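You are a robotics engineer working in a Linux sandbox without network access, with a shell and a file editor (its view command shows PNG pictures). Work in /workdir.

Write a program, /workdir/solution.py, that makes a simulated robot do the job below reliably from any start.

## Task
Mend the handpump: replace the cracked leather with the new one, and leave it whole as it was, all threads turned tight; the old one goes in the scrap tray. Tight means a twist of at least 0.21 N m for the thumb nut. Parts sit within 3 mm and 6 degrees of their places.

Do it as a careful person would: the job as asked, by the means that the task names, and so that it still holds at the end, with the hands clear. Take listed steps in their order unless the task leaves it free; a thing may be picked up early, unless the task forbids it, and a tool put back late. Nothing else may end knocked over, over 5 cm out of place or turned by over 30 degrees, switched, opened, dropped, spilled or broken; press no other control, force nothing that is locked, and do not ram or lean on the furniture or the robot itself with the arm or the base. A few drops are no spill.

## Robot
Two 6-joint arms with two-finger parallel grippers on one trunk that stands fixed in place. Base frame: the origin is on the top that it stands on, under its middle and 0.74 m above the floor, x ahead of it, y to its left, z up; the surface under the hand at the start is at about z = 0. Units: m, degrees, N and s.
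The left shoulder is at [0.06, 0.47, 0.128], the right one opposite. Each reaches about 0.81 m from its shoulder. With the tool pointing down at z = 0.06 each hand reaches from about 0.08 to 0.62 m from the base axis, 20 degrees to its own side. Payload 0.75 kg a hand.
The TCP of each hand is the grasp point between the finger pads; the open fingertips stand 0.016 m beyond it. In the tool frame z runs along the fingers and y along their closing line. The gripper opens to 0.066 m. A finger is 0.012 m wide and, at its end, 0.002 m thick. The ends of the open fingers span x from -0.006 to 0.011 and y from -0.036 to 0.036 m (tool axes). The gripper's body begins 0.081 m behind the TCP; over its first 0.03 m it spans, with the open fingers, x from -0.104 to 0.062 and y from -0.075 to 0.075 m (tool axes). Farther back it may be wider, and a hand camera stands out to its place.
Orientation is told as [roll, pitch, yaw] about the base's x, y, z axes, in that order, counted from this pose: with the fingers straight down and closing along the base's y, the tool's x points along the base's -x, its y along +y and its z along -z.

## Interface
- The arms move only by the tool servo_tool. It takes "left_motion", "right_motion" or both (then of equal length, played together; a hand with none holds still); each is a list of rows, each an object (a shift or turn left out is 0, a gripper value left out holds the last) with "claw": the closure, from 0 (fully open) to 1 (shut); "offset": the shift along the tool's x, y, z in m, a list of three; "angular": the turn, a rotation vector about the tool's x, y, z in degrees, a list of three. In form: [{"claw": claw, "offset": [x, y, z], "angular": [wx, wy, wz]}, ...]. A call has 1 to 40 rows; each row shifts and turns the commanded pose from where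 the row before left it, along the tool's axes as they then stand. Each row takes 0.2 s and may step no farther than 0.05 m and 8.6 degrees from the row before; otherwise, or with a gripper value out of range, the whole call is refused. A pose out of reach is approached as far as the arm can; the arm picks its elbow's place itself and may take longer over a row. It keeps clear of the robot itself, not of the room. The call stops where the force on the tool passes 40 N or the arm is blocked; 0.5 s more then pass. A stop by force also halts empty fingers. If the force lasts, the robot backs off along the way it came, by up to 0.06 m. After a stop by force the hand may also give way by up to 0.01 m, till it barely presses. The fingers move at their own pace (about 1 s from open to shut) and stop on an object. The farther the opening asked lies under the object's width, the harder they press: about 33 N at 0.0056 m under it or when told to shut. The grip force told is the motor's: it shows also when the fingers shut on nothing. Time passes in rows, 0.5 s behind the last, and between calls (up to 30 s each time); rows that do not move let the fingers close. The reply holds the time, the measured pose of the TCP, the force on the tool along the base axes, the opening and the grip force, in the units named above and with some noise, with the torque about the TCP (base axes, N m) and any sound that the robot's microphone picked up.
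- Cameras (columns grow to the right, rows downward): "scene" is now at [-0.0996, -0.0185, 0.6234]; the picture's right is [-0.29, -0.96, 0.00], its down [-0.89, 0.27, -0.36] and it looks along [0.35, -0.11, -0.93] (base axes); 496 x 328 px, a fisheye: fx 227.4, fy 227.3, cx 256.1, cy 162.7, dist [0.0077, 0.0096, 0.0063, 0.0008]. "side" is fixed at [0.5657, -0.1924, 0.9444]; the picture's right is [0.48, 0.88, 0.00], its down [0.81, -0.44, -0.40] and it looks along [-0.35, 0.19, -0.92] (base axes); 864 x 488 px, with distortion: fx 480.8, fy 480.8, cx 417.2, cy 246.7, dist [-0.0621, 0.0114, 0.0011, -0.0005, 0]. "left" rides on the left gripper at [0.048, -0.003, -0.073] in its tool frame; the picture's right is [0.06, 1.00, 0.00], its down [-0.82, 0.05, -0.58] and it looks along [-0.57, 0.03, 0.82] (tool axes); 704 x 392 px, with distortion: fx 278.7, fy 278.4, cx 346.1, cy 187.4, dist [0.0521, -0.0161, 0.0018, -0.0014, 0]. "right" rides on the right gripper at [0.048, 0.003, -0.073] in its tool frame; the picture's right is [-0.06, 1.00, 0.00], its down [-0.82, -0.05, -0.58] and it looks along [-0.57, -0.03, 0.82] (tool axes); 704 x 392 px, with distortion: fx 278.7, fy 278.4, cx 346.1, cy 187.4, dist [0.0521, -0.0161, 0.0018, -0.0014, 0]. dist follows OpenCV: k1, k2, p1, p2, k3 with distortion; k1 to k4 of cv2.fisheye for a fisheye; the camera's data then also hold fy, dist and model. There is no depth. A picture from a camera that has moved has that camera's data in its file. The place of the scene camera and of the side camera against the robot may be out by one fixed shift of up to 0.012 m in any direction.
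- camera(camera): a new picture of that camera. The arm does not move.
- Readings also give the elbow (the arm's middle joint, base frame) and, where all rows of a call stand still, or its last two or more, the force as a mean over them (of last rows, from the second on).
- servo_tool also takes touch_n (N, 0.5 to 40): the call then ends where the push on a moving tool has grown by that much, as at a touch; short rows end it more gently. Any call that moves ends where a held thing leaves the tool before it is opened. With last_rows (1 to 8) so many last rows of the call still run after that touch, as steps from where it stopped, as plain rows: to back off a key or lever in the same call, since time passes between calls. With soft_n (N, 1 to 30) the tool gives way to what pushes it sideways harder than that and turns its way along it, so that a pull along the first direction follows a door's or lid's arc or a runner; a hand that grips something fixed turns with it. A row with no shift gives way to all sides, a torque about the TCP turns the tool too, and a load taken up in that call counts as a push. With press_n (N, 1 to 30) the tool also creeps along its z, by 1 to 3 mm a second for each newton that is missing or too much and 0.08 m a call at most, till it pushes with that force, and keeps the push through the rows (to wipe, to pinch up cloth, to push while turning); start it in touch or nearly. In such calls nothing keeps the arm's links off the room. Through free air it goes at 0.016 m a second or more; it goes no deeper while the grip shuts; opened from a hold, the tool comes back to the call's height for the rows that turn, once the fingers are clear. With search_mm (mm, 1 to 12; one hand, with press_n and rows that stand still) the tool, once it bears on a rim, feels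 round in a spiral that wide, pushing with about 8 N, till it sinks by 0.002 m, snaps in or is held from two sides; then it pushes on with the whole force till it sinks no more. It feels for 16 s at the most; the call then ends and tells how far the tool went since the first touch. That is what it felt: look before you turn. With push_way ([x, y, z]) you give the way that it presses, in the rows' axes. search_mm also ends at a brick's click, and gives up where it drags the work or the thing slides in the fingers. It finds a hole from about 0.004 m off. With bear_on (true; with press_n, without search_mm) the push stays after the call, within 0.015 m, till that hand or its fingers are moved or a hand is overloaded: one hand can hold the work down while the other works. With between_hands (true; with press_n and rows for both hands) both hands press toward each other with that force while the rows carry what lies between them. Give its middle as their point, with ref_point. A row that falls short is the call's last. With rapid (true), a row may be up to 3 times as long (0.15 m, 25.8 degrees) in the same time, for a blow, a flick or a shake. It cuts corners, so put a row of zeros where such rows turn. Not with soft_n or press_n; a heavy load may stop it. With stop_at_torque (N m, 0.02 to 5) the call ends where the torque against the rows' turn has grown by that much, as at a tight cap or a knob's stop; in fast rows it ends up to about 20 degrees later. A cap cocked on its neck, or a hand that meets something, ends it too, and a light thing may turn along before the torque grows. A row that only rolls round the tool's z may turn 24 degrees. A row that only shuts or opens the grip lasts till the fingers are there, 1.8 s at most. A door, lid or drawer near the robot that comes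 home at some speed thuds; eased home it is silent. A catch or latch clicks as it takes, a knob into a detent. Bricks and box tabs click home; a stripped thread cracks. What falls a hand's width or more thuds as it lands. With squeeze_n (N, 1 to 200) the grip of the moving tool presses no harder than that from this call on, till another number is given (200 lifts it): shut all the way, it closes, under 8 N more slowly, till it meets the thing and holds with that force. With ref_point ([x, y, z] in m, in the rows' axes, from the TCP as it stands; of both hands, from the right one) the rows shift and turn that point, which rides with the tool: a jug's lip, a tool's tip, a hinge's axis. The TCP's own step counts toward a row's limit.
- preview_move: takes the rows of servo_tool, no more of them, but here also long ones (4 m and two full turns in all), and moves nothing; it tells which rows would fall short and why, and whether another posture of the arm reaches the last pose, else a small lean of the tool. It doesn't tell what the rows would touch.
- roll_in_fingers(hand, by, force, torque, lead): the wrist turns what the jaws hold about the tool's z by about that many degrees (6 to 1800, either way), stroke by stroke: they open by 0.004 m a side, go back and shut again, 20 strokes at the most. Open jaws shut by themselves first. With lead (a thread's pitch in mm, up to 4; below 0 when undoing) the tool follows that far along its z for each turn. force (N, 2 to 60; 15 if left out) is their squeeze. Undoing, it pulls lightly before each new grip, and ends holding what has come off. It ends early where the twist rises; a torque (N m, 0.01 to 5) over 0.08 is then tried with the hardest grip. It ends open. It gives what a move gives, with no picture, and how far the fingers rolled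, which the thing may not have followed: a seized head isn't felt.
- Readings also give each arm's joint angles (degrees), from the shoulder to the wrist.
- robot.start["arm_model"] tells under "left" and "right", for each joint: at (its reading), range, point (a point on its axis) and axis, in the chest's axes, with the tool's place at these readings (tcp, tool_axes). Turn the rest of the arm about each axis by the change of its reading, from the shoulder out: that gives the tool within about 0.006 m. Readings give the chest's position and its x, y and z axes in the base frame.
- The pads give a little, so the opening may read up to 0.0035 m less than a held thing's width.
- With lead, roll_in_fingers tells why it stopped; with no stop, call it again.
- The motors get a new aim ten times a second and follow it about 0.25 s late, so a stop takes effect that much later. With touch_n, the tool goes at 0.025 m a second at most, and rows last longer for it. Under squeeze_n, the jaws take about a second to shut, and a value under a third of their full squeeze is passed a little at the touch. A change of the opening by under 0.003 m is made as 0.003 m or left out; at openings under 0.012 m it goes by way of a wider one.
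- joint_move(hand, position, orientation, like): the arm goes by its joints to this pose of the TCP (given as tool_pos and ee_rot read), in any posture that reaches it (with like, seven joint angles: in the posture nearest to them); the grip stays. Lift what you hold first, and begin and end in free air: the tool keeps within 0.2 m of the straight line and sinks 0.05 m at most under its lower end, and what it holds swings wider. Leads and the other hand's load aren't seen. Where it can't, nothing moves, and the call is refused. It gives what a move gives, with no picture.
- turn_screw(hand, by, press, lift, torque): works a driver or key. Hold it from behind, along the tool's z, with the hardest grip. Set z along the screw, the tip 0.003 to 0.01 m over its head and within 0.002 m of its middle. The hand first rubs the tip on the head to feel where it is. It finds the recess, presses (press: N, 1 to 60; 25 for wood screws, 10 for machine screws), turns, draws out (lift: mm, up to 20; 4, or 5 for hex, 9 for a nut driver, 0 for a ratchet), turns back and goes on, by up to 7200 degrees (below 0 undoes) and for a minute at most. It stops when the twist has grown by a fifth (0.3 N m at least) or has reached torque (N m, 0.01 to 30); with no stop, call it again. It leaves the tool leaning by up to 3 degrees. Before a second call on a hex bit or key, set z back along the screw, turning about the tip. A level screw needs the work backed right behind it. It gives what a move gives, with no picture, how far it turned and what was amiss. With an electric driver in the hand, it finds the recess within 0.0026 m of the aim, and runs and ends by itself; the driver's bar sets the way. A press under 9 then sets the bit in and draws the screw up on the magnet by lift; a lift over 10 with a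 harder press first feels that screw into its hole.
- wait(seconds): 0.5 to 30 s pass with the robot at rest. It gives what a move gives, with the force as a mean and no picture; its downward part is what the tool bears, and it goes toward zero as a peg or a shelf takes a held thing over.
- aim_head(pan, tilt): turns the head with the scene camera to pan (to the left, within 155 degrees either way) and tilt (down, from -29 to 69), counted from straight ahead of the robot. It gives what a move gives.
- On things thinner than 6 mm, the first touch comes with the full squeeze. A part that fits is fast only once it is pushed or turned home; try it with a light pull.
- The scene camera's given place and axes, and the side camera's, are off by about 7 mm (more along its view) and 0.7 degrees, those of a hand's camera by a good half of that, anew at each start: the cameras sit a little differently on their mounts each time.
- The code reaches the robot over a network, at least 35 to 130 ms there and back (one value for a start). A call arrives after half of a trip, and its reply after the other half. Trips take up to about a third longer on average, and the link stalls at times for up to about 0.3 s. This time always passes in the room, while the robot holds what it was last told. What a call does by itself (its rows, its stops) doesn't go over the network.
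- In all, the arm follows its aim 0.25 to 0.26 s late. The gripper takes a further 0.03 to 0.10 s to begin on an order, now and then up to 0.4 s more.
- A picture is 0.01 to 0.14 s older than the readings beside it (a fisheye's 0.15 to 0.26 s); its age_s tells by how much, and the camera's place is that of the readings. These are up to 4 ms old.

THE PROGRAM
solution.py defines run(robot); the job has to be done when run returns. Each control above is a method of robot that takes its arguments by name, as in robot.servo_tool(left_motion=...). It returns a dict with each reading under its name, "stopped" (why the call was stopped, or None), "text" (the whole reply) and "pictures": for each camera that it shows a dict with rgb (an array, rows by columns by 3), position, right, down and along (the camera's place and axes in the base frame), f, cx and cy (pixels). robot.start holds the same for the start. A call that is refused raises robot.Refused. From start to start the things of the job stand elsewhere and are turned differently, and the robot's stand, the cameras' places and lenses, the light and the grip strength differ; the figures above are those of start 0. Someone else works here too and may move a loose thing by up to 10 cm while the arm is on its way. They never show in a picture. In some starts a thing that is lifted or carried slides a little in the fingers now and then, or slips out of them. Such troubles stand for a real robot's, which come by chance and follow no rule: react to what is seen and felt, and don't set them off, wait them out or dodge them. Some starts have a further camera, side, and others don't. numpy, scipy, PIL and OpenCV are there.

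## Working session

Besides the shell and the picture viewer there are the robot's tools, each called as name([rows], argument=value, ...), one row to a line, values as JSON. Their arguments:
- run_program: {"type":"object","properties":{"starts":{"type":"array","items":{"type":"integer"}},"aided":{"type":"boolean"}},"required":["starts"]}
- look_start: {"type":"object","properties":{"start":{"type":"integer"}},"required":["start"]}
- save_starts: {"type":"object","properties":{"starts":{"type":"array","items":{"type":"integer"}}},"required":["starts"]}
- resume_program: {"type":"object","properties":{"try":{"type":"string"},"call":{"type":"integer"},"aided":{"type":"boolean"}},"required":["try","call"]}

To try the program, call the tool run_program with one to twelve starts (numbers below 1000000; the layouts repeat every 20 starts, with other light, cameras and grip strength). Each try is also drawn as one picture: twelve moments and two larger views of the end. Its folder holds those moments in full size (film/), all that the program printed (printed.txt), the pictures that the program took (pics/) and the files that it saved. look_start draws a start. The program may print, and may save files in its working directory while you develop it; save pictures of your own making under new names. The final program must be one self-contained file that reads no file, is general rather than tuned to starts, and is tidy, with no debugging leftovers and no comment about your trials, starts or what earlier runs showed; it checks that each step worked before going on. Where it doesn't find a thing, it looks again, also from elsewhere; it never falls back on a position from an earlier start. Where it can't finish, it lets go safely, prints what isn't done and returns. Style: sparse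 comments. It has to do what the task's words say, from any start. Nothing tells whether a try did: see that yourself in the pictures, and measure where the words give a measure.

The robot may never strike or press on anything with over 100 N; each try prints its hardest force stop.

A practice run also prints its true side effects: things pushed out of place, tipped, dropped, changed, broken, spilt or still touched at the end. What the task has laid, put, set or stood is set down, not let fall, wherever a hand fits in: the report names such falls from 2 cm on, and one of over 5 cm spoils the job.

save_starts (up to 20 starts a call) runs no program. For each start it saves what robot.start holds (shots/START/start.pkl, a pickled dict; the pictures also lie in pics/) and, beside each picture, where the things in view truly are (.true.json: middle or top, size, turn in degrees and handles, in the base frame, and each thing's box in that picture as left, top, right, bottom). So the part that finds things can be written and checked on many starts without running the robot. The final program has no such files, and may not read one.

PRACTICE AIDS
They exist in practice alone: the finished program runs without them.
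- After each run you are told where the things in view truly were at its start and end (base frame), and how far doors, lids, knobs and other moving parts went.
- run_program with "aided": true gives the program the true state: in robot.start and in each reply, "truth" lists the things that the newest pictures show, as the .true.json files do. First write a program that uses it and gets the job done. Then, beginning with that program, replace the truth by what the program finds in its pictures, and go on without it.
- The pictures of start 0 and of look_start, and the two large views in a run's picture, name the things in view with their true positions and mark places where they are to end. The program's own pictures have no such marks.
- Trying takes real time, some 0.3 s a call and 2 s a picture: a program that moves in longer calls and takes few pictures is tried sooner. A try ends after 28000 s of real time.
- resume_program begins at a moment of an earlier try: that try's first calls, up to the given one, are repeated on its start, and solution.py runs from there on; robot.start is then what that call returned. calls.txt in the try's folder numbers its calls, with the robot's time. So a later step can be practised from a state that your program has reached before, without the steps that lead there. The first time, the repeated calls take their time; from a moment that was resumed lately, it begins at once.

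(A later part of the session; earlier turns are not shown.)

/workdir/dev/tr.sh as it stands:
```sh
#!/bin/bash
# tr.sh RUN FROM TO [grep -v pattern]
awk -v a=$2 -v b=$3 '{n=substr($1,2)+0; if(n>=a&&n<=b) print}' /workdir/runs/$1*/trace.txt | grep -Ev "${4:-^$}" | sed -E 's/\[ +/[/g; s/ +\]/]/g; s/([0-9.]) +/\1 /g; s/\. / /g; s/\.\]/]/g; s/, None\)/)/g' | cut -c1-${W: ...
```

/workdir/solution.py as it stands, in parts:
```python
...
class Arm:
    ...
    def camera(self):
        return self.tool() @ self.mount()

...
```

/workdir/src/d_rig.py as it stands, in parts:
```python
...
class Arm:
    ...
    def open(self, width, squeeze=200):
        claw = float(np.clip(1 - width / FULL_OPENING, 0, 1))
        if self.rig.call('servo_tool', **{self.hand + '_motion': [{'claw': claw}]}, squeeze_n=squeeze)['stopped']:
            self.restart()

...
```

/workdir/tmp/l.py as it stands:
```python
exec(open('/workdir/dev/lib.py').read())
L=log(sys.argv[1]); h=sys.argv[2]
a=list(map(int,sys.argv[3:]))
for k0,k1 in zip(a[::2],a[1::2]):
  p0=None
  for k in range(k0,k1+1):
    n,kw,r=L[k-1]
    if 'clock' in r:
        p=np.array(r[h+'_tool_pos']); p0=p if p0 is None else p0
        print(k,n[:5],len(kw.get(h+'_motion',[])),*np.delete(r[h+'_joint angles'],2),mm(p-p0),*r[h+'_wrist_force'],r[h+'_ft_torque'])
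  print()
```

```bash
cd /workdir; W=200 dev/tr.sh 019_start3 318 340 'learn'; echo; W=200 dev/tr.sh 019_start3 617 623 'learn'; echo; W=200 dev/tr.sh 019_start6 456 476 'learn'; W=200 dev/tr.sh 019_start6 718 724 'learn'; python3 - <<'E'
import pickle
for s in (3,6):
    L=pickle.load(open(f'/workdir/runs/019_start{s}/log.pkl','rb')); last=None
    for k,(n,kw,r) in enumerate(L,1):
        for t in (r.get('truth') or []) if n=='camera' else []:
            if 'barrel' in t['name'] and k>300 and (last is None or abs(t['tilt']-last)>3): print(s,k,t['centre'],t['tilt']); last=t['tilt']
E
```

```text
#319 push h/lag/side/F -50.1/-1.1/1.7/-6 -45.6/-1.6/0.7/-6 -40.4/-1.4/1.2/-6 -36.5/-2.5/1.6/-6 -30.9/-1.9/1.5/-6 -27.8/-3.8/0.8/-6 -20.5/-1.5/1.2/-5 -17.0/-3.0/1.7/-6 -10.7/-1.7/1.5/-5 -4.6/-0.6/2.2/-
#320 fit barrel s0.60 n184 u0.7 d [-0.6 -0.4 0.3 0.1 0.1 -0.1] at [-1.9 1.7 83.4] tilt 0.4 T(-23, 1, 84)
#320 fit barrel s0.68 n183 u0.5 d [-0.8 -0.4 0.1 0.1 -0.2 0] at [-1.7 1.7 83.6] tilt 0.2 T(-23, 1, 84)
#320 fit barrel s0.68 n183 u0.5 d [-0.8 -0.4 0.1 0.1 -0.2 0] at [-1.7 1.7 83.6] tilt 0.2 T(-23, 1, 84)
#320 fit barrel s0.68 n187 u2.5 d [-0.7 -0.4 -9.9 0.1 -0.2 0] at [-1.7 1.7 83.6] tilt 0.2 T(-23, 1, 84)
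#320 fit barrel s0.30 n112 u0.6 d [-0.5 -0.4 -1.7 -0.7 1 -0.2] at [-2 1.8 65.4] tilt 1.6 T(-23, 1, 84)
#320 fit barrel s0.31 n105 u0.3 d [0 0 0.2 -1.4 1.9 -0.7] at [-2.6 2.2 53.4] tilt 2.7 T(-23, 1, 84)
#320 fit barrel s0.29 n99 u0.5 d [0.1 -0.1 -0.9 -1.7 2.5 -1.2] at [-2.7 2.2 44.6] tilt 3.3 T(-23, 1, 84)
#320 put left barrel aside 0.0 t=527
#325 drive left 5 [93.2 253.5 179.6] miss [-1.3 0.6 1.5] q [19 -6 106 3 78 20] bias [-0.45 0.42 0.13 -0.05] drag [0.92 0.48]
#326 fit barrel s0.68 n203 u0.5 d [-0.5 -0.2 0.4 0.1 0.1 -0.1] at [90.4 253.1 32.8] tilt 0.5 T(69, 253, 33)
#326 fit barrel s0.67 n200 u0.2 d [-0.5 -0.2 0.4 0.1 0 -0.1] at [90.4 253.1 32.8] tilt 0.4 T(69, 253, 33)
#326 fit barrel s0.67 n200 u0.2 d [-0.5 -0.2 0.4 0.1 0 -0.1] at [90.4 253.1 32.8] tilt 0.4 T(69, 253, 33)
#326 fit barrel s0.67 n201 u2.4 d [-0.5 -0.2 -9.6 0.1 0 -0.1] at [90.4 253.1 32.8] tilt 0.4 T(69, 253, 33)
#326 fit barrel s0.36 n128 u0.9 d [-0.1 -0.6 -2.9 0.9 1.1 0.4] at [90 252.6 16.1] tilt 1.8 T(69, 253, 33)
#326 fit barrel s0.27 n108 u0.5 d [-0.6 -0.3 0.6 1.4 1.3 0.2] at [90.3 252.8 2.7] tilt 2.3 T(69, 253, 33)
#326 fit barrel s0.24 n101 u0.5 d [-0.6 -0.3 -0.8 1.8 1.7 0.4] at [90.4 252.8 -6] tilt 2.8 T(69, 253, 33)
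#327 settle 1 [-0 -0.1 0.4 0.3 -0.2 -0.2]
#328 fit barrel s0.65 n194 u0.1 d [-0.1 0 0.1 -0 -0 -0] at [89 253.9 11.4] tilt 0.4 T(68, 253, 12)
#328 fit barrel s0.65 n197 u0.1 d [-0.3 0 0.1 -0 -0.1 -0] at [89.1 253.9 11.4] tilt 0.3 T(68, 253, 12)
#328 fit barrel s0.65 n197 u0.1 d [-0.3 0 0.1 -0 -0.1 -0] at [89.1 253.9 11.4] tilt 0.3 T(68, 253, 12)
#328 fit barrel s0.65 n196 u2.5 d [-0.2 0 -9.8 0 -0.1 -0] at [89.1 253.8 11.3] tilt 0.4 T(68, 253, 12)
#328 fit barrel s0.34 n119 u0.8 d [0.1 -0.3 -3.1 0.8 0.9 0.5] at [88.7 253.5 -5.4] tilt 1.6 T(68, 253, 12)
#328 fit barrel s0.27 n109 u0.4 d [-0.1 -0.3 0.3 1.4 1.3 0.3] at [88.8 253.4 -18.8] tilt 2.3 T(68, 253, 12)
#328 fit barrel s0.25 n102 u0.5 d [-0.4 -0.2 -0.8 1.8 1.6 0.6] at [89.1 253.4 -27.7] tilt 2.8 T(68, 253, 12)
#336 push h/lag/side/F 15.7/-1.6/1.1/2 13.4/-0.4/1.5/1 12.9/1.6/1.4/1 9.5/0.1/1.7/1 9.2/1.9/0.9/-1 7.1/1.7/0.9/8 6.7/3.4/1.3/10 5.8/4.5/1.8/15
#338 open 0.04 F[4.6, -1.2, 1.2] T[0.09, 0.12, -0.01] w40.6 g0
#340 fit barrel s0.79 n236 u1.1 d [-2.4 1.3 1.2 0 0 0] at [91 252.6 -0.8] tilt 0.0 T(69, 252, 0)

#621 drive left 5 [93.5 253 180.4] miss [-0.4 -0.4 0.6] q [20 -6 106 3 78 20] bias [-0.13 0.25 0.03 0.05] drag [1.06 0.31]
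#621 settle 0 [-0.4 -0.4 0.7 -0.1 -0 0]
#622 fit barrel s0.07 n27 u1.7 d [3.8 -1.9 0.1 0.1 0.4 -1.5] at [94.8 250.7 -0.7] tilt 0.4 T(140, 253, -55)113
#622 fit barrel s0.11 n35 u1.8 d [-1.4 -16.4 0.3 0.4 -0.1 -4.5] at [89.6 236.2 -0.5] tilt 0.4 T(140, 253, -55)113
#623 fit barrel s0.07 n26 u1.7 d [4.1 -1.8 0.2 0.2 0.4 -0.8] at [95.2 250.8 -0.6] tilt 0.5 T(140, 253, -55)113
#623 fit barrel s0.10 n34 u1.8 d [-1.4 -16.3 0.1 0.4 -0 -4.5] at [89.7 236.3 -0.7] tilt 0.4 T(140, 253, -55)113
#623 TROUBLE the barrel is not seen where it should be
#623 TROUBLE the barrel is not seen where it should be
#623 carry barrel [0 0 30] 0.0262 t=1043
#623 seek barrel t=1043
#623 scan barrel  1 t=1043

#456 fit barrel s0.65 n187 u1.3 d [-0.3 -0.8 -0.2 0.7 -0.1 -0] at [0.8 -1.8 86.6] tilt 1.1 T(-21, -1, 85)1
#456 fit barrel s0.64 n190 u0.9 d [0 -0.8 -0.2 0.8 0.1 -0] at [0.5 -1.8 86.6] tilt 1.0 T(-21, -1, 85)1
#456 fit barrel s0.64 n190 u0.9 d [0 -0.8 -0.2 0.8 0.1 -0] at [0.5 -1.8 86.6] tilt 1.0 T(-21, -1, 85)1
#456 fit barrel s0.60 n183 u3.3 d [0.5 -2.2 -10 0.7 0.4 -0.1] at [-0 -1.6 86.4] tilt 0.8 T(-21, -1, 85)1
#456 fit barrel s0.19 n77 u0.4 d [-0.4 -0.2 0.1 -1.3 1 -0.2] at [1 -1.4 66.2] tilt 1.3 T(-21, -1, 85)1
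#456 fit barrel s0.20 n71 u0.5 d [0.1 -0.2 -0.3 -2.3 1.7 -0.9] at [0.6 -1.3 56.5] tilt 2.5 T(-21, -1, 85)1
#456 fit barrel s0.21 n73 u0.5 d [-1.5 -0.3 0.5 0.5 2 0.4] at [2.3 -1.5 45.9] tilt 1.6 T(-21, -1, 85)1
#456 put left barrel aside 0.0 t=666
#459 drive left 3 [-224.9 128.3 181.8] miss [-1 -0.5 -1.2] q [72 -16 116 4 68 72] bias [-0.16 -0.12 -0.12 0.28] drag [1.12 0.45]
#460 fit barrel s0.49 n176 u0.7 d [0.5 -0.4 0.3 0.2 0.4 -0.1] at [-226.9 126 35.7] tilt 0.7 T(-247, 128, 35)1
#460 fit barrel s0.50 n178 u0.6 d [1.4 -0.5 0.3 0.2 0.8 -0.2] at [-227.8 125.9 35.7] tilt 1.0 T(-247, 128, 35)1
#460 fit barrel s0.50 n178 u0.6 d [1.4 -0.5 0.3 0.2 0.8 -0.2] at [-227.8 125.9 35.7] tilt 1.0 T(-247, 128, 35)1
#460 fit barrel s0.45 n164 u2.8 d [0.8 -1.5 -9.4 0 0.6 -0.1] at [-227.2 126.3 35.4] tilt 0.6 T(-247, 128, 35)1
#460 fit barrel s0.30 n94 u0.5 d [0.6 -0.1 -0.9 -1.6 1.7 -0.6] at [-226.9 126.3 16.8] tilt 1.9 T(-247, 128, 35)1
#460 fit barrel s0.30 n91 u1.1 d [-3.7 -0 0.2 -2.6 -0.1 -0.4] at [-222.6 126.1 5.8] tilt 2.1 T(-247, 128, 35)1
#460 fit barrel s0.29 n89 u1.6 d [-5.5 0.2 -1.6 -3.5 -0.6 -0.7] at [-220.8 126.4 -2.4] tilt 3.0 T(-247, 128, 35)1
#463 settle 3 [0 -0.1 0.5 -0.2 0.2 0.1]
#464 fit barrel s0.47 n167 u0.3 d [0.1 -0.2 0.1 0.1 0.1 -0] at [-227.4 127.8 11.1] tilt 0.1 T(-248, 128, 10)1
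#464 fit barrel s0.48 n168 u0.2 d [0.4 -0.2 0.1 0.1 0.2 -0.1] at [-227.6 127.8 11.1] tilt 0.1 T(-248, 128, 10)1
#464 fit barrel s0.48 n168 u0.2 d [0.4 -0.2 0.1 0.1 0.2 -0.1] at [-227.6 127.8 11.1] tilt 0.1 T(-248, 128, 10)1
#464 fit barrel s0.45 n162 u2.7 d [-0.3 -1.3 -9.6 -0.1 -0.1 -0] at [-227.1 128 10.9] tilt 0.3 T(-248, 128, 10)1
#464 fit barrel s0.29 n92 u0.6 d [-0.4 0.1 -1.6 -1.7 1.3 -0.5] at [-226.8 128.3 -7.2] tilt 2.1 T(-248, 128, 10)1
#464 fit barrel s0.27 n87 u1.0 d [0.2 0.2 -3.4 -2.4 2.1 -0.8] at [-227.4 128.7 -15.4] tilt 3.2 T(-248, 128, 10)1
#464 fit barrel s0.18 n76 u0.4 d [0.6 -0.3 -1 0.2 3.2 0.4] at [-227.7 127.9 -27.8] tilt 2.9 T(-248, 128, 10)1
#471 push h/lag/side/F 17.3/0.1/0.8/1 17.1/1.9/0.6/-0 13.6/0.4/0.9/-1 10.5/-0.7/0.2/-2 10.8/2.3/0.2/-0 8.1/1.6/0.8/8 7.5/3.0/1.9/12
#473 open 0.04 F[-0.5, 0.1, -2.8] T[0.07, 0.0, 0.01] w39.5 g0
#475 fit barrel s0.57 n185 u2.9 d [3.1 7.5 -0.4 -0.1 0.7 0.2] at [-223.4 134.4 -0.5] tilt 0.7 T(-244, 135, 0)
#475 fit barrel s0.57 n185 u1.1 d [3.2 7.7 -0.5 -0 0.7 0.3] at [-223.3 134.5 -0.6] tilt 0.7 T(-244, 135, 0)
#476 carry weight aside t=711
#476 plan left lean 0
#476 take left weight [1.5 -2.6 27.5] t=711
#722 drive left 5 [-220.3 135.6 178.3] miss [0.6 0.4 3.5] q [70 -17 117 5 67 70] bias [-0.06 0.05 0.03 -0.01] drag [1.09 0.38]
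#722 settle 0 [0.7 0.3 3 -0.6 -0.3 0.1]
#723 fit barrel s0.04 n13 u1.1 d [1.4 2.5 0.4 -0.3 0.1 0.4] at [-221.9 137 -0.2] tilt 0.3 T(-114, 181, -55)113
#723 fit barrel s0.14 n73 u2.1 d [10.2 5.4 0.2 -0.2 0.3 14.2] at [-213.1 140 -0.4] tilt 0.3 T(-114, 181, -55)113
#724 fit barrel s0.04 n14 u1.1 d [0.8 2.5 0.1 -0.3 0.1 0.8] at [-222.5 137 -0.5] tilt 0.3 T(-114, 181, -55)113
#724 fit barrel s0.10 n65 u2.1 d [10.3 -2.4 0.4 0.1 0.2 14.3] at [-213 132.1 -0.2] tilt 0.2 T(-114, 181, -55)113
#724 TROUBLE the barrel is not seen where it should be
#724 TROUBLE the barrel is not seen where it should be
#724 carry barrel [0 0 30] 0.0262 t=1101
#724 seek barrel t=1101
#724 scan barrel  1 t=1101
3 305 [0.254, 0.1, 0.09] 0
3 349 [0.415, 0.353, 0.046] 113
6 304 [0.354, 0.05, 0.09] 0
6 723 [0.261, 0.231, 0.046] 113
```

```bash
cd /workdir; python3 tmp/l.py 019_start3 left 336 349; W=200 dev/tr.sh 019_start3 340 349 'learn|fit'; python3 tmp/l.py 019_start6 left 471 484; W=200 dev/tr.sh 019_start6 476 484 'learn|fit'; grep -h '!!' runs/019_start[36]/trace.txt | cut -c1-200 | head
```

```text
336 servo 8 19.9 -5.5 112.4 3.2 70.1 20.3 [0. 0. 0.] 2.2 -1.4 12.1 [0.11, 0.18, 0.03]
337 servo 2 19.9 -5.5 112.4 3.2 70.1 20.3 [0.  0.  0.2] 5.9 -0.3 1.9 [0.1, 0.2, -0.01]
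338 servo 1 19.9 -5.5 112.4 3.2 69.9 20.3 [ 0.3 -0.5  0.3] 4.6 -1.2 1.2 [0.09, 0.12, -0.01]
339 servo 4 20.1 -6.5 109.9 3.2 73.3 20.4 [ 0.  -1.6 18.9] 0.2 0.1 -3.8 [-0.02, -0.12, -0.01]
341 servo 4 20.1 -7.3 107.3 3.2 76.6 20.4 [-0.7 -1.7 36. ] 0.2 0.4 -5.3 [-0.02, -0.16, 0.01]
342 servo 1 20.1 -7.5 107.1 3.3 76.6 20.4 [-0.4 -2.  38.2] 1.6 -1.1 -3.5 [0.03, -0.1, 0.0]
343 joint 0 20.1 -7.6 107.1 3.4 76.5 20.4 [-0.4 -2.5 38.8] 5.7 -2.2 2.4 [0.11, 0.14, -0.03]
344 servo 6 20.1 -8.8 100.7 3.4 84.0 20.3 [-2.3 -2.1 79.1] 0.8 0.0 -4.8 [-0.04, -0.15, 0.02]
345 servo 10 40.1 2.4 93.3 3.1 80.9 10.7 [ -19.7 -133.3   50.6] -5.1 4.5 -3.2 [0.08, 0.1, 0.02]
346 servo 5 36.3 8.8 90.8 3.2 77.2 6.6 [  20.3 -131.    20.5] -6.4 3.4 -1.6 [0.08, 0.11, 0.01]
347 servo 9 59.3 13.9 86.5 3.2 77.3 0.1 [ -94.2 -256.5    5.9] -4.7 6.1 -1.6 [-0.05, -0.04, 0.04]
348 servo 6 59.4 15.7 91.9 3.3 70.5 0.0 [ -94.8 -254.9  -35.3] 0.7 -1.3 2.7 [0.15, 0.06, 0.01]

#341 carry weight aside t=575
#341 plan left lean 0
#341 take left weight [1.5 -2.6 27.5] t=575
#342 open 0.036 F[1.6, -1.1, -3.5] T[0.03, -0.1, 0.0] w36.3 g0
#348 drive left 6 [0.9 -2.2 109.3] miss [0.6 -0.4 0.4] q [59 16 92 3 70 0] bias [0.05 0.26 0.13 0.02] drag [0.93 0.55]
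#348 settle 0 [0.6 -0.4 0.2 -0 -0.3 -0]
471 servo 6 73.6 -13.9 121.4 2.3 60.5 73.8 [0. 0. 0.] 2.4 -1.9 9.4 [0.29, 0.09, -0.01]
472 servo 2 73.6 -13.9 121.3 2.4 61.1 73.8 [-0.7  1.1  0.3] 0.5 -0.6 -7.0 [-0.06, 0.05, 0.0]
473 servo 1 73.6 -13.9 121.2 2.4 61.1 73.8 [-0.5  0.9  1. ] -0.5 0.1 -2.8 [0.07, 0.0, 0.01]
474 servo 4 73.7 -15.5 118.3 2.2 64.8 74.1 [-0.8  0.6 23.7] 0.5 -1.1 -4.4 [-0.17, -0.01, 0.01]
476 servo 4 73.9 -16.8 115.4 2.0 68.3 74.5 [-1.5  1.  45.3] 2.6 -0.6 -4.4 [-0.13, 0.0, 0.0]
477 servo 1 73.9 -16.9 115.3 2.0 68.3 74.5 [-1.5  0.8 46.4] 1.7 -3.0 -1.0 [0.08, -0.01, 0.0]
478 joint 0 73.9 -17.0 115.2 2.0 68.6 74.6 [-1.9  1.2 46.5] 0.1 1.5 -2.7 [-0.14, -0.05, 0.01]
479 servo 17 63.8 -7.0 87.5 1.6 74.8 34.4 [ 90.9 -60.2 153.4] -3.4 3.9 -3.9 [-0.15, -0.08, 0.04]
480 servo 20 53.5 18.9 60.1 1.5 81.5 -6.2 [ 220.4 -114.4  112.8] -5.7 6.5 -4.4 [-0.09, -0.06, 0.01]
481 servo 16 53.8 35.1 60.0 1.3 81.4 -5.4 [ 228.6 -129.7  -34.5] 0.7 -1.1 3.2 [0.19, 0.02, 0.02]
482 servo 2 53.7 35.4 60.6 1.3 81.3 -6.0 [ 228.9 -126.7  -40.7] -4.1 6.1 -0.5 [-0.13, -0.11, -0.02]
484 servo 3 53.5 36.3 61.7 1.3 79.1 -6.3 [ 232.  -128.5  -54.3] -0.2 -0.3 1.7 [0.15, 0.07, 0.0]

#476 carry weight aside t=711
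#476 plan left lean 0
#476 take left weight [1.5 -2.6 27.5] t=711
#477 open 0.036 F[1.7, -3.0, -1.0] T[0.08, -0.01, 0.0] w35.6 g0
#481 drive left 4 [-0.4 -4.3 112.9] miss [1.9 1.7 -3.8] q [54 35 60 1 81 -5] bias [0.06 -0.03 -0.03 0.36] drag [1.34 0.35]
#482 settle 1 [1.6 -1.3 2.6 -0.4 -0.3 0.1]
```

```bash
cd /workdir; ls runs/019_start6/film runs/019_start3/film | tr '\n' ' '; python3 - <<'E'
import cv2,glob,numpy as np
rows=[]
for s,idx in ((6,(4,5,6,7,8)),(3,(3,4,5,6,7))):
    f=sorted(glob.glob(f'/workdir/runs/019_start{s}/film/*.png'))
    rows.append(np.hstack([cv2.resize(cv2.imread(f[i])[20:260,90:390],None,fx=1,fy=1) for i in idx]))
cv2.imwrite('/workdir/tmp/a.png',np.vstack(rows))
E
grep -E "carry|drive" runs/019_start6/trace.txt | awk '{n=substr($1,2)+0; if(n>=476&&n<=722) print}' | sed -E 's/ +/ /g; s/miss.* q/q/; s/bias.*//' 
```

```text
runs/019_start3/film: 00_0s.png 01_83s.png 02_176s.png 03_344s.png 04_660s.png 05_903s.png 06_1062s.png 07_1219s.png 08_1309s.png 09_1387s.png 10_1466s.png 11_1541s.png  runs/019_start6/film: 00_0s.png 01_87s.png 02_184s.png 03_293s.png 04_562s.png 05_864s.png 06_1120s.png 07_1269s.png 08_1355s.png 09_1431s.png 10_1510s.png 11_1580s.png #476 carry weight aside t=711
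#481 drive left 4 [ -0.4 -4.3 112.9] q [54. 35. 60. 1. 81. -5.] 
#509 drive left 4 [-147.1 -33.9 64.3] q [70. 29. 81. 1. 68. 12.] 
#523 carry cracked leather scrap tray t=779
#527 drive left 3 [-138.5 374.2 320.8] q [ 15. -30. 100. 0. 109. 15.] 
#531 drive right 4 [-0.5 -0.5 90.4] q [61. 53. 32. -4. 84. 1.] 
#557 drive right 4 [ -58.4 -327.1 111.1] q [ 34. 2. 112. 4. 72. -132.] 
#560 drive right 2 [ -61.1 -324.3 53.9] q [ 36. 6. 119. 3. 59. -131.] 
#575 drive right 2 [ -5.2 -348.7 232.8] q [ 31. -2. 91. -4. 89. -128.] 
#578 drive right 2 [ -20. -344.5 194.8] q [ 33. -3. 101. -4. 81. -126.] 
#579 carry new leather [ 0. 0. 42.] 0.022 t=878
#582 drive right 2 [ 46.1 -173.7 75.1] q [ 43. 27. 83. 4. 62. -49.] 
#610 drive right 6 [ 1.3 2.9 96.6] q [60. 55. 28. -4. 85. 1.] 
#662 carry weight [ 0. 0. 47.] 0.016999999999999998 t=990
#666 drive right 3 [-141.8 -468.4 325.8] q [ 15. -31. 100. 0. 110. 15.] 
#669 drive left 3 [-142.7 -32.8 58.6] q [70. 29. 81. 1. 67. 69.] 
#694 drive left 4 [ 0.7 0.9 108.6] q [53. 35. 61. 1. 81. 99.] 
#716 carry barrel [ 0. 0. 30.] 0.0262 t=1085
#722 drive left 5 [-220.3 135.6 178.3] q [ 70. -17. 117. 5. 67. 70.] 
```

View /workdir/tmp/a.png

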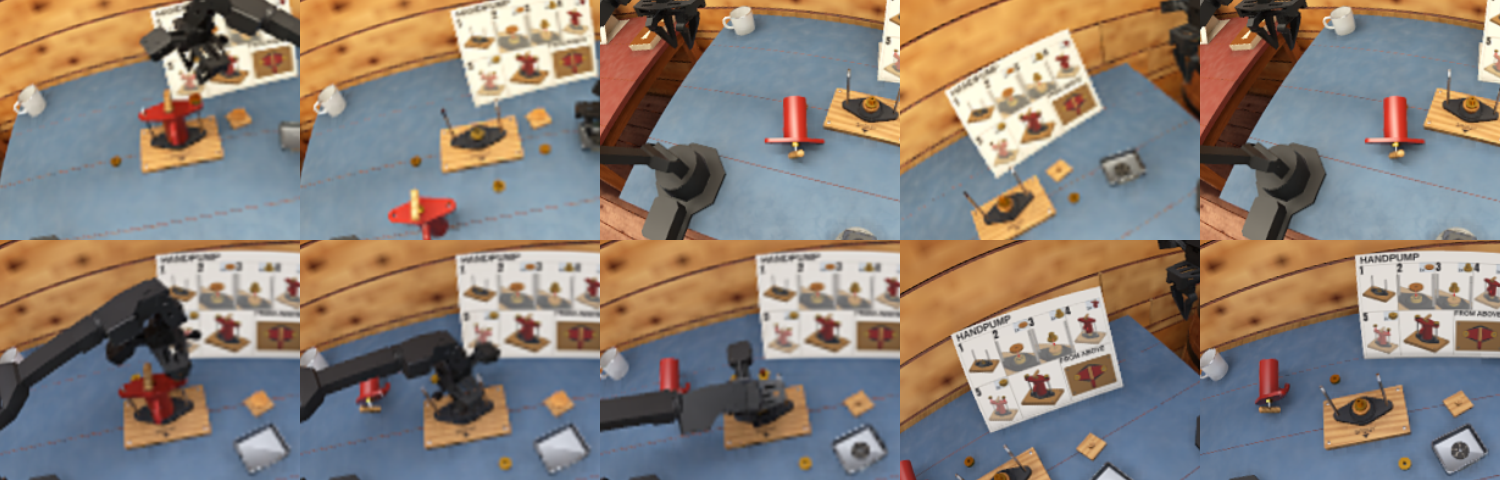

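```bash
cd /workdir; cat > dev/replay.py <<'E'
import pickle,sys,glob
run,a,b,name=sys.argv[1],int(sys.argv[2]),int(sys.argv[3]),sys.argv[4]
L=pickle.load(open(glob.glob(f'/workdir/runs/{run}*/log.pkl')[0],'rb'))
calls=[(k,L[k-1][0],L[k-1][1]) for k in range(a+1,b+1)]
open('/workdir/solution.py','w').write(f'''CALLS={calls!r}
def run(robot):
    for k,n,kw in CALLS:
        r=getattr(robot,n)(**kw)
        if n=='camera': continue
        p=robot.camera(camera='scene')
        print(k,n,r['clock'],r['stopped'],[(t['centre'],t.get('tilt'),t.get('yaw')) for t in p['truth'] if {name!r} in t['name']])
''')
E
python3 dev/replay.py 019_start3 340 348 barrel
```

```text
(no output)
```

resume_program(try="019_start3", call=340, aided=true)

```text
start 3: the program ran to its end; ended at 588 s after 16 calls; force stops 0; side effects: none; picture: runs/020_start3/film.png
truly, at the start (base frame, m): new leather middle [0.253, -0.145, 0.023], turned -70.0 degrees; pump barrel middle [0.254, 0.1, 0.09], turned -90.0 degrees; thumb nut middle [0.275, 0.164, 0.15], turned -90.0 degrees; thumb nut middle [0.275, 0.036, 0.15], turned -90.0 degrees; lift pump scrap top [0.128, -0.118, 0.004], turned -74.0 degrees; pump plunger middle [0.275, 0.1, 0.117], slid to -0.0 (shut 0.0, open 0.04); handpump leaflet middle [0.513, -0.139, 0.133], turned -102.0 degrees; peg board middle [0.253, -0.145, 0.012], turned -70.0 degrees
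truly, at the end (base frame, m): new leather middle [0.253, -0.145, 0.023], turned -70.0 degrees; valve weight middle [0.275, 0.1, 0.059], turned -90.0 degrees; pump barrel middle [0.415, 0.353, 0.046], turned -108.0 degrees; thumb nut middle [0.404, 0.176, 0.008], turned 1.0 degrees; thumb nut middle [0.12, 0.018, 0.008], turned -8.0 degrees; cracked leather middle [0.275, 0.1, 0.045], turned -90.0 degrees; lift pump scrap top [0.128, -0.118, 0.004], turned -74.0 degrees; peg board middle [0.253, -0.145, 0.012], turned -70.0 degrees; scrap tray middle [0.128, -0.118, 0.013], turned -74.0 degrees; pump plunger middle [0.384, 0.367, 0.053], slid to 0.0001 (shut 0.0, open 0.04); handpump leaflet middle [0.513, -0.139, 0.133], turned -102.0 degrees
truly, parts that move: pump plunger slides from 0 (shut) to 40 (open) mm: -0 at the start, -0 to 0.8 on the way, 0.1 at the end
341 servo_tool 575.0 None [([0.344, 0.352, 0.06], 0, -90.0)]
342 servo_tool 576.0 None [([0.344, 0.352, 0.06], 0, -90.0)]
343 joint_move 577.0 None [([0.344, 0.352, 0.06], 0, -90.0)]
344 servo_tool 579.0 None [([0.344, 0.352, 0.06], 0, -90.0)]
345 servo_tool 581.7 None [([0.344, 0.352, 0.06], 0, -90.0)]
346 servo_tool 583.5 None [([0.415, 0.353, 0.046], 113, -108.0)]
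347 servo_tool 586.0 None [([0.415, 0.353, 0.046], 113, -108.0)]
348 servo_tool 588.0 None [([0.415, 0.353, 0.046], 113, -108.0)]
```

```bash
cd /workdir; python3 - <<'E'
import pickle
L=pickle.load(open('/workdir/runs/019_start3/log.pkl','rb'))
calls=[(k,L[k-1][0],L[k-1][1]) for k in range(341,347)]
open('/workdir/solution.py','w').write(f'''CALLS={calls!r}
def run(robot):
    for k,n,kw in CALLS[:-1]: r=getattr(robot,n)(**kw)
    for row in [None]+CALLS[-1][2]['left_motion']:
        if row: r=robot.servo_tool(left_motion=[row])
        p=robot.camera(camera='scene')
        print(r['clock'],r['stopped'],r['left_tool_pos'],r['left_wrist_force'],[(t['centre'],t.get('tilt'),t.get('yaw')) for t in p['truth'] if 'barrel' in t['name']], r['text'].split('stops so far')[-1][:200] if 'stops so' in r['text'] else r['text'].split('\\n')[-1])
''')
E
```

```text
(no output)
```

resume_program(try="019_start3", call=340, aided=true)

```text
start 3: the program ran to its end; ended at 586 s after 16 calls; force stops 0; side effects: none; picture: runs/021_start3/film.png
truly, at the start (base frame, m): new leather middle [0.253, -0.145, 0.023], turned -70.0 degrees; pump barrel middle [0.254, 0.1, 0.09], turned -90.0 degrees; thumb nut middle [0.275, 0.164, 0.15], turned -90.0 degrees; thumb nut middle [0.275, 0.036, 0.15], turned -90.0 degrees; lift pump scrap top [0.128, -0.118, 0.004], turned -74.0 degrees; pump plunger middle [0.275, 0.1, 0.117], slid to -0.0 (shut 0.0, open 0.04); handpump leaflet middle [0.513, -0.139, 0.133], turned -102.0 degrees; peg board middle [0.253, -0.145, 0.012], turned -70.0 degrees
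truly, at the end (base frame, m): new leather middle [0.253, -0.145, 0.023], turned -70.0 degrees; valve weight middle [0.275, 0.1, 0.059], turned -90.0 degrees; pump barrel middle [0.415, 0.353, 0.046], turned -108.0 degrees; thumb nut middle [0.404, 0.176, 0.008], turned 1.0 degrees; thumb nut middle [0.12, 0.018, 0.008], turned -8.0 degrees; cracked leather middle [0.275, 0.1, 0.045], turned -90.0 degrees; lift pump scrap top [0.128, -0.118, 0.004], turned -74.0 degrees; pump plunger middle [0.384, 0.367, 0.053], slid to 0.0001 (shut 0.0, open 0.04); handpump leaflet middle [0.513, -0.139, 0.133], turned -102.0 degrees; peg board middle [0.253, -0.145, 0.012], turned -70.0 degrees
truly, parts that move: pump plunger slides from 0 (shut) to 40 (open) mm: -0 at the start, -0 to 0.7 on the way, 0.1 at the end
581.1 None [0.3455, 0.2154, 0.1971] [-5.8, 4.4, -2.6] [([0.344, 0.352, 0.06], 0, -90.0)] head pan, tilt: [-11.9, 62.1]
582.3 None [0.3542, 0.2139, 0.1903] [-6.2, 2.8, -2.9] [([0.344, 0.352, 0.06], 0, -90.0)] head pan, tilt: [-11.9, 62.1]
583.2 None [0.3645, 0.2156, 0.1829] [-6.0, 4.6, -1.7] [([0.344, 0.352, 0.06], 0, -90.0)] head pan, tilt: [-11.9, 62.1]
584.2 None [0.3751, 0.2161, 0.1755] [-5.9, 4.2, -2.8] [([0.414, 0.344, 0.052], 64, -95.0)] head pan, tilt: [-11.9, 62.1]
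585.1 None [0.3861, 0.2166, 0.1676] [-5.5, 4.7, -2.8] [([0.415, 0.353, 0.046], 113, -108.0)] head pan, tilt: [-11.9, 62.1]
586.1 None [0.3866, 0.2164, 0.1676] [-6.1, 3.5, -2.5] [([0.415, 0.353, 0.046], 113, -108.0)] head pan, tilt: [-11.9, 62.1]
```

```bash
cd /workdir; cat src/b_xfind.py; sed -n 1,271p src/b_vis.py
```

```text
# ---------------------------------------------------------------- finding things by their colours

TABLE, RED, WARM, GREY, PALE = range(5)
UNSEEN = 0.6, 0.1, 0.1, 0.1, 0.1


def tones(colours):
    """How much each colour is the table's, red, warm (wood, brass, leather), grey and pale, each from 0 to 1."""
    def above(value, edge, width):
        return np.clip((value - edge) / width + 0.5, 0, 1)
    r, g, b = np.moveaxis(np.asarray(colours, np.float32) + 5, -1, 0)
    cool = (b - r) / (r + g + b)
    table, hot = above(cool, 0.1, 0.05), above(-cool, 0.1, 0.07)
    red, plain = hot * above((r - g) / (r - b + 1e-3), 0.8, 0.15), 1 - table - hot
    return np.stack([table, red, hot - red, 0.99 * plain, plain * above(g, 140, 40)], -1)


def corners(solids):
    return np.vstack([ring for solid in solids for ring in (solid.low, solid.high)])


def marks(solids, eye, pitch):
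    """Points that show from the eye on a thing and on the table at its foot, and the tone to expect at each."""
    shadow = corners(solids)
    shadow = eye + (shadow - eye) * eye[2] / np.maximum(eye[2] - shadow[:, 2:], 0.3 * eye[2])
    spans = [np.arange(np.floor(low / pitch) - 3, np.ceil(high / pitch) + 4) * pitch
             for low, high in zip(shadow.min(0)[:2], shadow.max(0)[:2])]
    grid = np.stack(np.meshgrid(*spans, [0]), -1)[:, :, 0]
    points = grid.reshape(-1, 3)
    rays = unit(points - eye)
    depth, colour, which = cast([(solids, pose(-eye))], rays)
    hit = which >= 0
    points[hit] = eye + rays[hit] * depth[hit, None]
    from_any, from_foot = (cv2.distanceTransform(np.uint8(~part).reshape(grid.shape[:2]), cv2.DIST_L2, 3).ravel()
                           for part in (hit, hit & (points[:, 2] < 0.07)))
    keep = hit | ((from_any > 1.2) & (from_foot < 3))
    return points[keep], tones(colour[keep]).argmax(1)


class TopView:
    """A picture's tones laid out over the table, within `reach` of a place. Known bodies are left out."""

    def __init__(self, picture, camera, middle, reach, cell, known=()):
        self.picture, self.camera, self.middle, self.cell = picture, camera, np.r_[middle[:2], 0], cell
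        steps = np.arange(-reach, reach, cell)
        self.grid = np.stack(np.meshgrid(steps, steps, [0]), -1)[:, :, 0] + self.middle
        self.layers, colours = {}, picture.smooth
        bluish = colours[colours[..., 2] > 1.1 * colours[..., 0] + 5]
        if len(bluish) > 0.02 * picture.size.prod():
            colours = colours * np.median(unit(np.array(COLOURS['table'])) / unit(bluish + 1), 0)
        self.tones = tones(colours)
        hidden = np.zeros(colours.shape[:2], np.uint8)
        for solids, frame in known:
            for solid in solids:
                seen = apply(frame, skin([solid]))
                seen = seen[seen[:, 2] > 0.3 * np.linalg.norm(seen, axis=1)]
                if len(seen):
                    cv2.fillConvexPoly(hidden, cv2.convexHull(picture.pixels(seen).astype(np.int32)), 1)
        self.tones[cv2.dilate(hidden, np.ones((3, 3))) > 0] = UNSEEN

    def layer(self, tone, height):
        if (tone, height) not in self.layers:
            pixels = self.picture.pixels(apply(inv(self.camera), self.grid + height * Z)).astype(np.float32)
            self.layers[tone, height] = cv2.remap(self.tones[..., tone].copy(), pixels, None, cv2.INTER_LINEAR, borderValue=UNSEEN[tone])
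        return self.layers[tone, height]

    def score(self, solids, pitch):
        points, expected = marks(solids, self.camera[:3, 3] - self.middle, pitch)
        heights, counts = np.round(points[:, 2] / 0.015) * 0.015, np.bincount(expected)
        weights = counts[expected] ** -0.5 / np.sqrt(counts).sum()
        cells = np.round(points[:, :2] / self.cell).astype(int)
        half, score = np.abs(cells).max(), 0
        for tone, height in set(zip(expected, heights)):
            chosen, kernel = (expected == tone) & (heights == height), np.zeros((2 * half + 1,) * 2, np.float32)
            np.add.at(kernel, tuple(cells[chosen].T[::-1] + half), weights[chosen])
            score += cv2.filter2D(self.layer(tone, height), -1, kernel, borderType=cv2.BORDER_CONSTANT)
        return score

    def find(self, solids, stances):
        """The three best places for a thing on the table in one of these stances, each with its score from 0 to 1."""
        size = np.ptp(corners(solids)[:, :2], axis=0).min()
        scores = np.array([self.score(moved(solids, stance), max(size / 12, self.cell)) for stance in stances])
        best, found = scores.max(0), []
        for _ in range(3):
            row, column = np.unravel_index(best.argmax(), best.shape)
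            found.append((float(best[row, column]), shifted(stances[scores[:, row, column].argmax()], self.grid[row, column])))
            best[np.linalg.norm(self.grid - self.grid[row, column], axis=-1) < 0.7 * size] = 0
        return found


def headings(first, last, step):
    return [pose(turn=rot(angle * Z)) for angle in range(first, last, step)]

# ---------------------------------------------------------------- solids

COLOURS = {'table': (100, 130, 165), 'wood': (210, 160, 100), 'red': (160, 45, 38), 'iron': (58, 56, 56),
           'brass': (175, 130, 40), 'knurl': (100, 63, 18), 'shade': (45, 36, 15), 'bore': (50, 35, 20),
           'steel': (105, 100, 98), 'thread': (150, 145, 140), 'hole': (70, 50, 55), 'paint': (65, 55, 42),
           'leather': (215, 140, 70), 'cracked': (66, 62, 58), 'tin': (118, 128, 142), 'paper': (230, 225, 210),
           'finger': (35, 35, 36)}


class Solid:
    """A convex outline drawn out along z, to `top` if it tapers. `edges` names those to fit: top, bottom, sides."""

    def __init__(self, outline, z0, z1, colour, edges='tbs', frame=np.eye(4), side=None, top=None):
        count = len(outline)
        self.edges = edges
        self.low = apply(frame, np.c_[outline, np.full(count, z0)])
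        self.high = apply(frame, np.c_[outline if top is None else top, np.full(count, z1)])
        self.colours = np.array([COLOURS[side or colour], COLOURS[colour]], float)
        self.along = np.roll(self.low, -1, 0) - self.low
        self.normals = np.vstack([unit(np.cross(self.along, self.high - self.low)), -frame[:3, 2], frame[:3, 2]])
        self.offsets = (self.normals * np.vstack([self.low, self.low[0], self.high[0]])).sum(1)

    def hit(self, eye, rays):
        """Distance along each ray to the solid (inf for a miss), and whether it meets an end face."""
        speed = rays @ self.normals.T
        reach = (self.offsets - self.normals @ eye) / np.where(np.abs(speed) < 1e-9, 1e-9, speed)
        enter = np.where(speed < 0, reach, -np.inf)
        near, far = enter.max(1), np.where(speed >= 0, reach, np.inf).min(1)
        return np.where((near <= far) & (near > 0), near, np.inf), enter.argmax(1) >= len(self.low)

    def at(self, index, height):
        corner = np.floor(index).astype(int)
        part, height = (index - corner)[:, None], height[:, None]
        first, second = (self.low[k] * (1 - height) + self.high[k] * height for k in (corner, (corner + 1) % len(self.low)))
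        return first * (1 - part) + second * part

    def samples(self, eye, pitch):
        """Places (outline index, height) and directions of points on the edges that may show from eye."""
        facing = self.normals @ eye > self.offsets
        front = facing[:-2]
        pitch *= norm(eye - (self.low + self.high).mean(0) / 2)
        found = [np.zeros((0, 5))]
        for height, name, ring in ((1, 't', self.high), (0, 'b', self.low)):
            if name in self.edges:
                run = np.r_[0, np.cumsum(np.linalg.norm(np.roll(ring, -1, 0) - ring, axis=1))]
                count = int(np.clip(run[-1] / pitch, 10, 160))
                index = np.interp((np.arange(count) + 0.5) / count * run[-1], run, np.arange(len(run)))
                index = index[front[index.astype(int)] | facing[height - 2]]
                found.append(np.c_[index, index * 0 + height, unit(self.along[index.astype(int)])])
        if 's' in self.edges:
            for corner in np.flatnonzero(front != np.roll(front, 1)):
                way = self.high[corner] - self.low[corner]
                count = min(int(norm(way) / pitch), 40)
                heights = (np.arange(count) + 0.5) / max(count, 1)
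                found.append(np.c_[np.full(count, corner), heights, np.tile(unit(way), (count, 1))])
        found = np.vstack(found)
        return found[:, 0], found[:, 1], found[:, 2:]


def circle(radius, x=0.0, y=0.0, count=36):
    angle = np.arange(count) * 2 * np.pi / count
    radius /= np.sqrt(np.cos(np.pi / count))
    return np.c_[x + radius * np.cos(angle), y + radius * np.sin(angle)]


def box(x0, x1, y0, y1):
    return [(x0, y0), (x1, y0), (x1, y1), (x0, y1)]


# ---------------------------------------------------------------- pictures

class Picture:
    def __init__(self, shot):
        axes = np.array([shot['right'], shot['down'], shot['along']], float).T
        self.told = pose(shot['position'], Rotation.from_matrix(axes).as_matrix())
        self.rgb = np.asarray(shot['rgb'])[..., :3]
        self.focal = np.array([shot['f'], shot.get('fy', shot['f'])])
        self.centre = np.array([shot['cx'], shot['cy']])
        self.dist = np.r_[np.asarray(shot.get('dist', []), float), np.zeros(5)][:5]
        self.fisheye = shot.get('model') == 'fisheye'
        self.size = np.array(self.rgb.shape[1::-1])
        smooth = cv2.GaussianBlur(self.rgb.astype(np.float32), (0, 0), 0.7)
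        self.smooth = smooth * np.float32(125 / np.percentile(smooth.mean(2), 75))

    def bend(self, flat):
        square = (flat ** 2).sum(-1, keepdims=True)
        if self.fisheye:
            angle = np.arctan(np.sqrt(square))
            return unit(flat) * angle * np.polyval([*self.dist[3::-1], 1], angle ** 2)
        k1, k2, p1, p2, k3 = self.dist
        skew = np.array([p2, p1])
        capped = np.minimum(square, 3.0)
        return flat * (1 + capped * (k1 + capped * (k2 + capped * k3)) + 2 * (flat @ skew)[..., None]) + capped * skew

    def pixels(self, points):
        """Pixels of points given in the camera's frame."""
        return self.bend(points[..., :2] / np.maximum(points[..., 2:], 1e-3)) * self.focal + self.centre

    def rays(self, pixels):
        bent = (np.asarray(pixels, float) - self.centre) / self.focal
        if self.fisheye:
            size = angle = np.linalg.norm(bent, axis=-1, keepdims=True)
            for _ in range(8):
                angle = size / np.polyval([*self.dist[3::-1], 1], angle ** 2)
            return np.concatenate([unit(bent) * np.sin(angle), np.cos(angle)], -1)
        flat = bent
        for _ in range(6):
            flat = flat + bent - self.bend(flat)
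        return unit(np.concatenate([flat, np.ones_like(flat[..., :1])], -1))

    def inside(self, pixels, margin=3):
        return ((pixels > margin) & (pixels < self.size - 1 - margin)).all(-1)

    def colour(self, pixels):
        pixels = np.asarray(pixels, np.float32)
        return cv2.remap(self.smooth, pixels[..., 0], pixels[..., 1], cv2.INTER_LINEAR, borderMode=cv2.BORDER_REPLICATE)


def cast(bodies, rays):
    """Depth, colour and number of the first solid that each ray meets. bodies: (solids, pose in the camera)."""
    depth, which = np.full(len(rays), np.inf), np.full(len(rays), -1)
    colour = np.tile(np.array(COLOURS['table'], float), (len(rays), 1))
    number = 0
    for solids, frame in bodies:
        eye, local = inv(frame)[:3, 3], rays @ frame[:3, :3]
        for solid in solids:
            reach, end = solid.hit(eye, local)
            nearer = reach < depth
            depth[nearer], which[nearer], colour[nearer] = reach[nearer], number, solid.colours[end[nearer].astype(int)]
            number += 1
    return depth, colour, which


class Edges:
    """The points on a body's edges that show in a picture, with the change of colour to expect across each."""

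    def __init__(self, picture, solids, frame, others, spacing=4.0):
        eye = inv(frame)[:3, 3]
        rows = [np.zeros((0, 9))]
        for number, solid in enumerate(solids):
            index, height, way = solid.samples(eye, spacing / picture.focal[0])
            rows.append(np.c_[solid.at(index, height), way, index * 0 + number, index, height])
        rows = np.vstack(rows)
        seen = apply(frame, rows[:, :3])
        keep = picture.inside(picture.pixels(seen)) & (seen[:, 2] > 0.02)
        rows, seen = rows[keep], seen[keep]
        pixels = picture.pixels(seen)
        along = unit(picture.pixels(apply(frame, rows[:, :3] + 1e-4 * rows[:, 3:6])) - pixels)
        normals = along[:, ::-1] * [1, -1]
        rays = picture.rays(np.vstack([pixels - 1.2 * normals, pixels + 1.2 * normals]))
        depth, colour, which = (np.array(np.split(a, 2)) for a in cast([(solids, frame)] + others, rays))
        own = which == rows[:, 6]
        clear = own | (depth > np.linalg.norm(seen, axis=1) - 0.004)
        keep = own.any(0) & clear.all(0)
        self.points, self.normals, self.rows = rows[keep, :3], normals[keep], rows[keep, 6:]
        self.change = (colour[1] - colour[0])[keep]
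        self.signed = np.linalg.norm(self.change, axis=1) > 45

    def profiles(self, picture, pixels, reach):
        """Edge strength along each normal, from -reach to reach in half pixels."""
        steps = np.arange(-2 * reach - 1, 2 * reach + 2) / 2
        spots = pixels[:, None] + steps[:, None] * self.normals[:, None]
        side = self.normals[:, None, ::-1] * [1, -1]
        colour = sum(picture.colour(spots + k * side) for k in (-1, 0, 1)) / 3
        slope = colour[:, 2:] - colour[:, :-2]
        signed = np.maximum((slope * unit(self.change)[:, None]).sum(-1), 0)
        strength = np.where(self.signed[:, None], signed, 0.6 * np.linalg.norm(slope, axis=-1))
        return strength * picture.inside(spots[:, 1:-1], 0)

    def match(self, picture, pixels, reach):
        """Offset to the best edge near each point, and its weight."""
        strength = self.profiles(picture, pixels, reach)
        steps = np.arange(-2 * reach, 2 * reach + 1) / 2
        peaks = (strength[:, 1:-1] >= strength[:, 2:]) & (strength[:, 1:-1] > strength[:, :-2])
        score = peaks * strength[:, 1:-1] * np.exp(-0.5 * (steps[1:-1] / (0.7 * reach)) ** 2)
        best, rows = score.argmax(1) + 1, np.arange(len(pixels))
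        before, top, after = (strength[rows, best + k] for k in (-1, 0, 1))
        offset = steps[best] + 0.25 * np.clip((after - before) / np.maximum(2 * top - before - after, 1e-6), -2, 2)
        return offset, (score.max(1) > 0) * np.clip((top - 4) / 12, 0, 1)


class Fit:
    """Fits an unknown pose so that a body's edges fall on the picture's.

    `frame` is the first guess and `cover` the covariance of its error (see nudged). place(frame) gives
    the body's pose in the camera, others(frame) the other bodies there. `support` is the share of the
    edges that were met, `count` their number.
    """

    def __init__(self, picture, solids, frame, cover, place, others):
        self.picture, self.solids, self.place, self.others = picture, solids, place, others
        self.start, self.root = frame, np.linalg.cholesky(cover)
        self.frame, self.cover, self.support, self.count, self.surprise = frame, cover, 0.0, 0, 0.0
        results = [result for result in map(self.refine, self.guesses()) if result]
        if results:
            _, step, known, self.support, self.count = max(results, key=lambda result: result[0])
            self.frame, self.surprise = self.at(step), norm(step)
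            self.cover = self.root @ np.linalg.inv(known) @ self.root.T

    def at(self, step):
        return nudged(self.start, self.root @ step)

    def linear(self, edges, step):
        def pixels(at):
            return self.picture.pixels(apply(self.place(self.at(at)), edges.points))
        now = pixels(step)
        return now, np.stack([(pixels(step + 0.01 * axis) - now) / 0.01 for axis in np.eye(6)], -1)

    def find_edges(self, step, spacing=4.0):
        return Edges(self.picture, self.solids, self.place(self.at(step)), self.others(self.at(step)), spacing)

    def guesses(self):
        """Likely steps, from a random search that narrows down on ever sharper edge profiles."""
        rng = np.random.default_rng(0)
        edges = self.find_edges(np.zeros(6), 6.0)
        if len(edges.points) < 8:
            return []
        pixels, slope = self.linear(edges, np.zeros(6))
        wide = float(np.median(np.linalg.norm(slope, axis=(1, 2))))
        if wide < 1.5:
            return [np.zeros(6)]
        dx, dy = (cv2.Sobel(self.picture.smooth, cv2.CV_32F, *k, scale=1 / 8) for k in ((1, 0), (0, 1)))
        ways = np.round(np.arctan2(edges.normals[:, 1], edges.normals[:, 0]) / (np.pi / 8)).astype(int) % 8
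        both = np.sqrt((dx ** 2 + dy ** 2).sum(-1))
        maps = []
        for way in np.arange(8) * np.pi / 8:
            across = np.linalg.norm(dx * np.float32(np.cos(way)) + dy * np.float32(np.sin(way)), axis=-1)
            maps.append((across / (both + 1e-3)) ** 8 * np.clip((both - 3) / 15, 0, 1))
        steps = rng.normal(size=(3000, 6)) * 1.2
        blur = max(wide / 5, 1.5)
        for _ in range(7):
            soft = np.array([cv2.GaussianBlur(m, (0, 0), blur) - cv2.GaussianBlur(m, (0, 0), 3 * blur) for m in maps]) * blur
            spots = np.round(pixels + np.einsum('nij,kj->kni', slope, steps, optimize=True)).astype(int)
            u, v = np.clip(spots[..., 0], 0, soft.shape[2] - 1), np.clip(spots[..., 1], 0, soft.shape[1] - 1)
            score = soft[ways, v, u].mean(1) - 0.004 * (steps ** 2).sum(1)
            order = np.argsort(-score)
            best = []
            for k in order[:400]:
                if all(np.abs(spots[k] - spots[j]).mean() > 1.2 * blur for j in best):
                    best.append(k)
                    if len(best) == 12:
                        break
            best = steps[best]
            if blur <= 1.5:
                break
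            flat = np.einsum('nij,ni->nj', slope, edges.normals)
            cover = np.linalg.inv(flat.T @ flat / len(flat) / (1.3 * blur) ** 2 + np.eye(6) * 2)
            steps = np.repeat(best, 150, 0) + rng.multivariate_normal(np.zeros(6), cover / 2, 150 * len(best))
            blur = max(blur * 0.6, 1.5)
        return [np.zeros(6)] + list(best[:3])

    def refine(self, step):
        for reach, fresh in ((6, True), (4, False), (3, True), (2, False), (2, False)):
            if fresh:
                edges = self.find_edges(step)
                if len(edges.points) < 8:
                    return None
            pixels, slope = self.linear(edges, step)
            offset, weight = edges.match(self.picture, pixels, reach)
            slope = np.einsum('nij,ni->nj', slope, edges.normals)
            change = np.zeros(6)
            for _ in range(6):
                robust = weight / (1 + ((offset - slope @ change) / (0.25 * reach)) ** 2) ** 2
                known = (slope.T * robust) @ slope / 1.5 ** 2 + np.eye(6)
                change = np.linalg.solve(known, (slope.T * robust) @ offset / 1.5 ** 2 - step)
            step = step + change
        good = weight * np.exp(-0.5 * ((offset - slope @ change) / 0.7) ** 2)
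        support = float(np.average(good, weights=edges.signed + 0.02))
        return good.sum() - 0.3 * len(good) - 0.5 * step @ step, step, known, support, int(good.sum())
```

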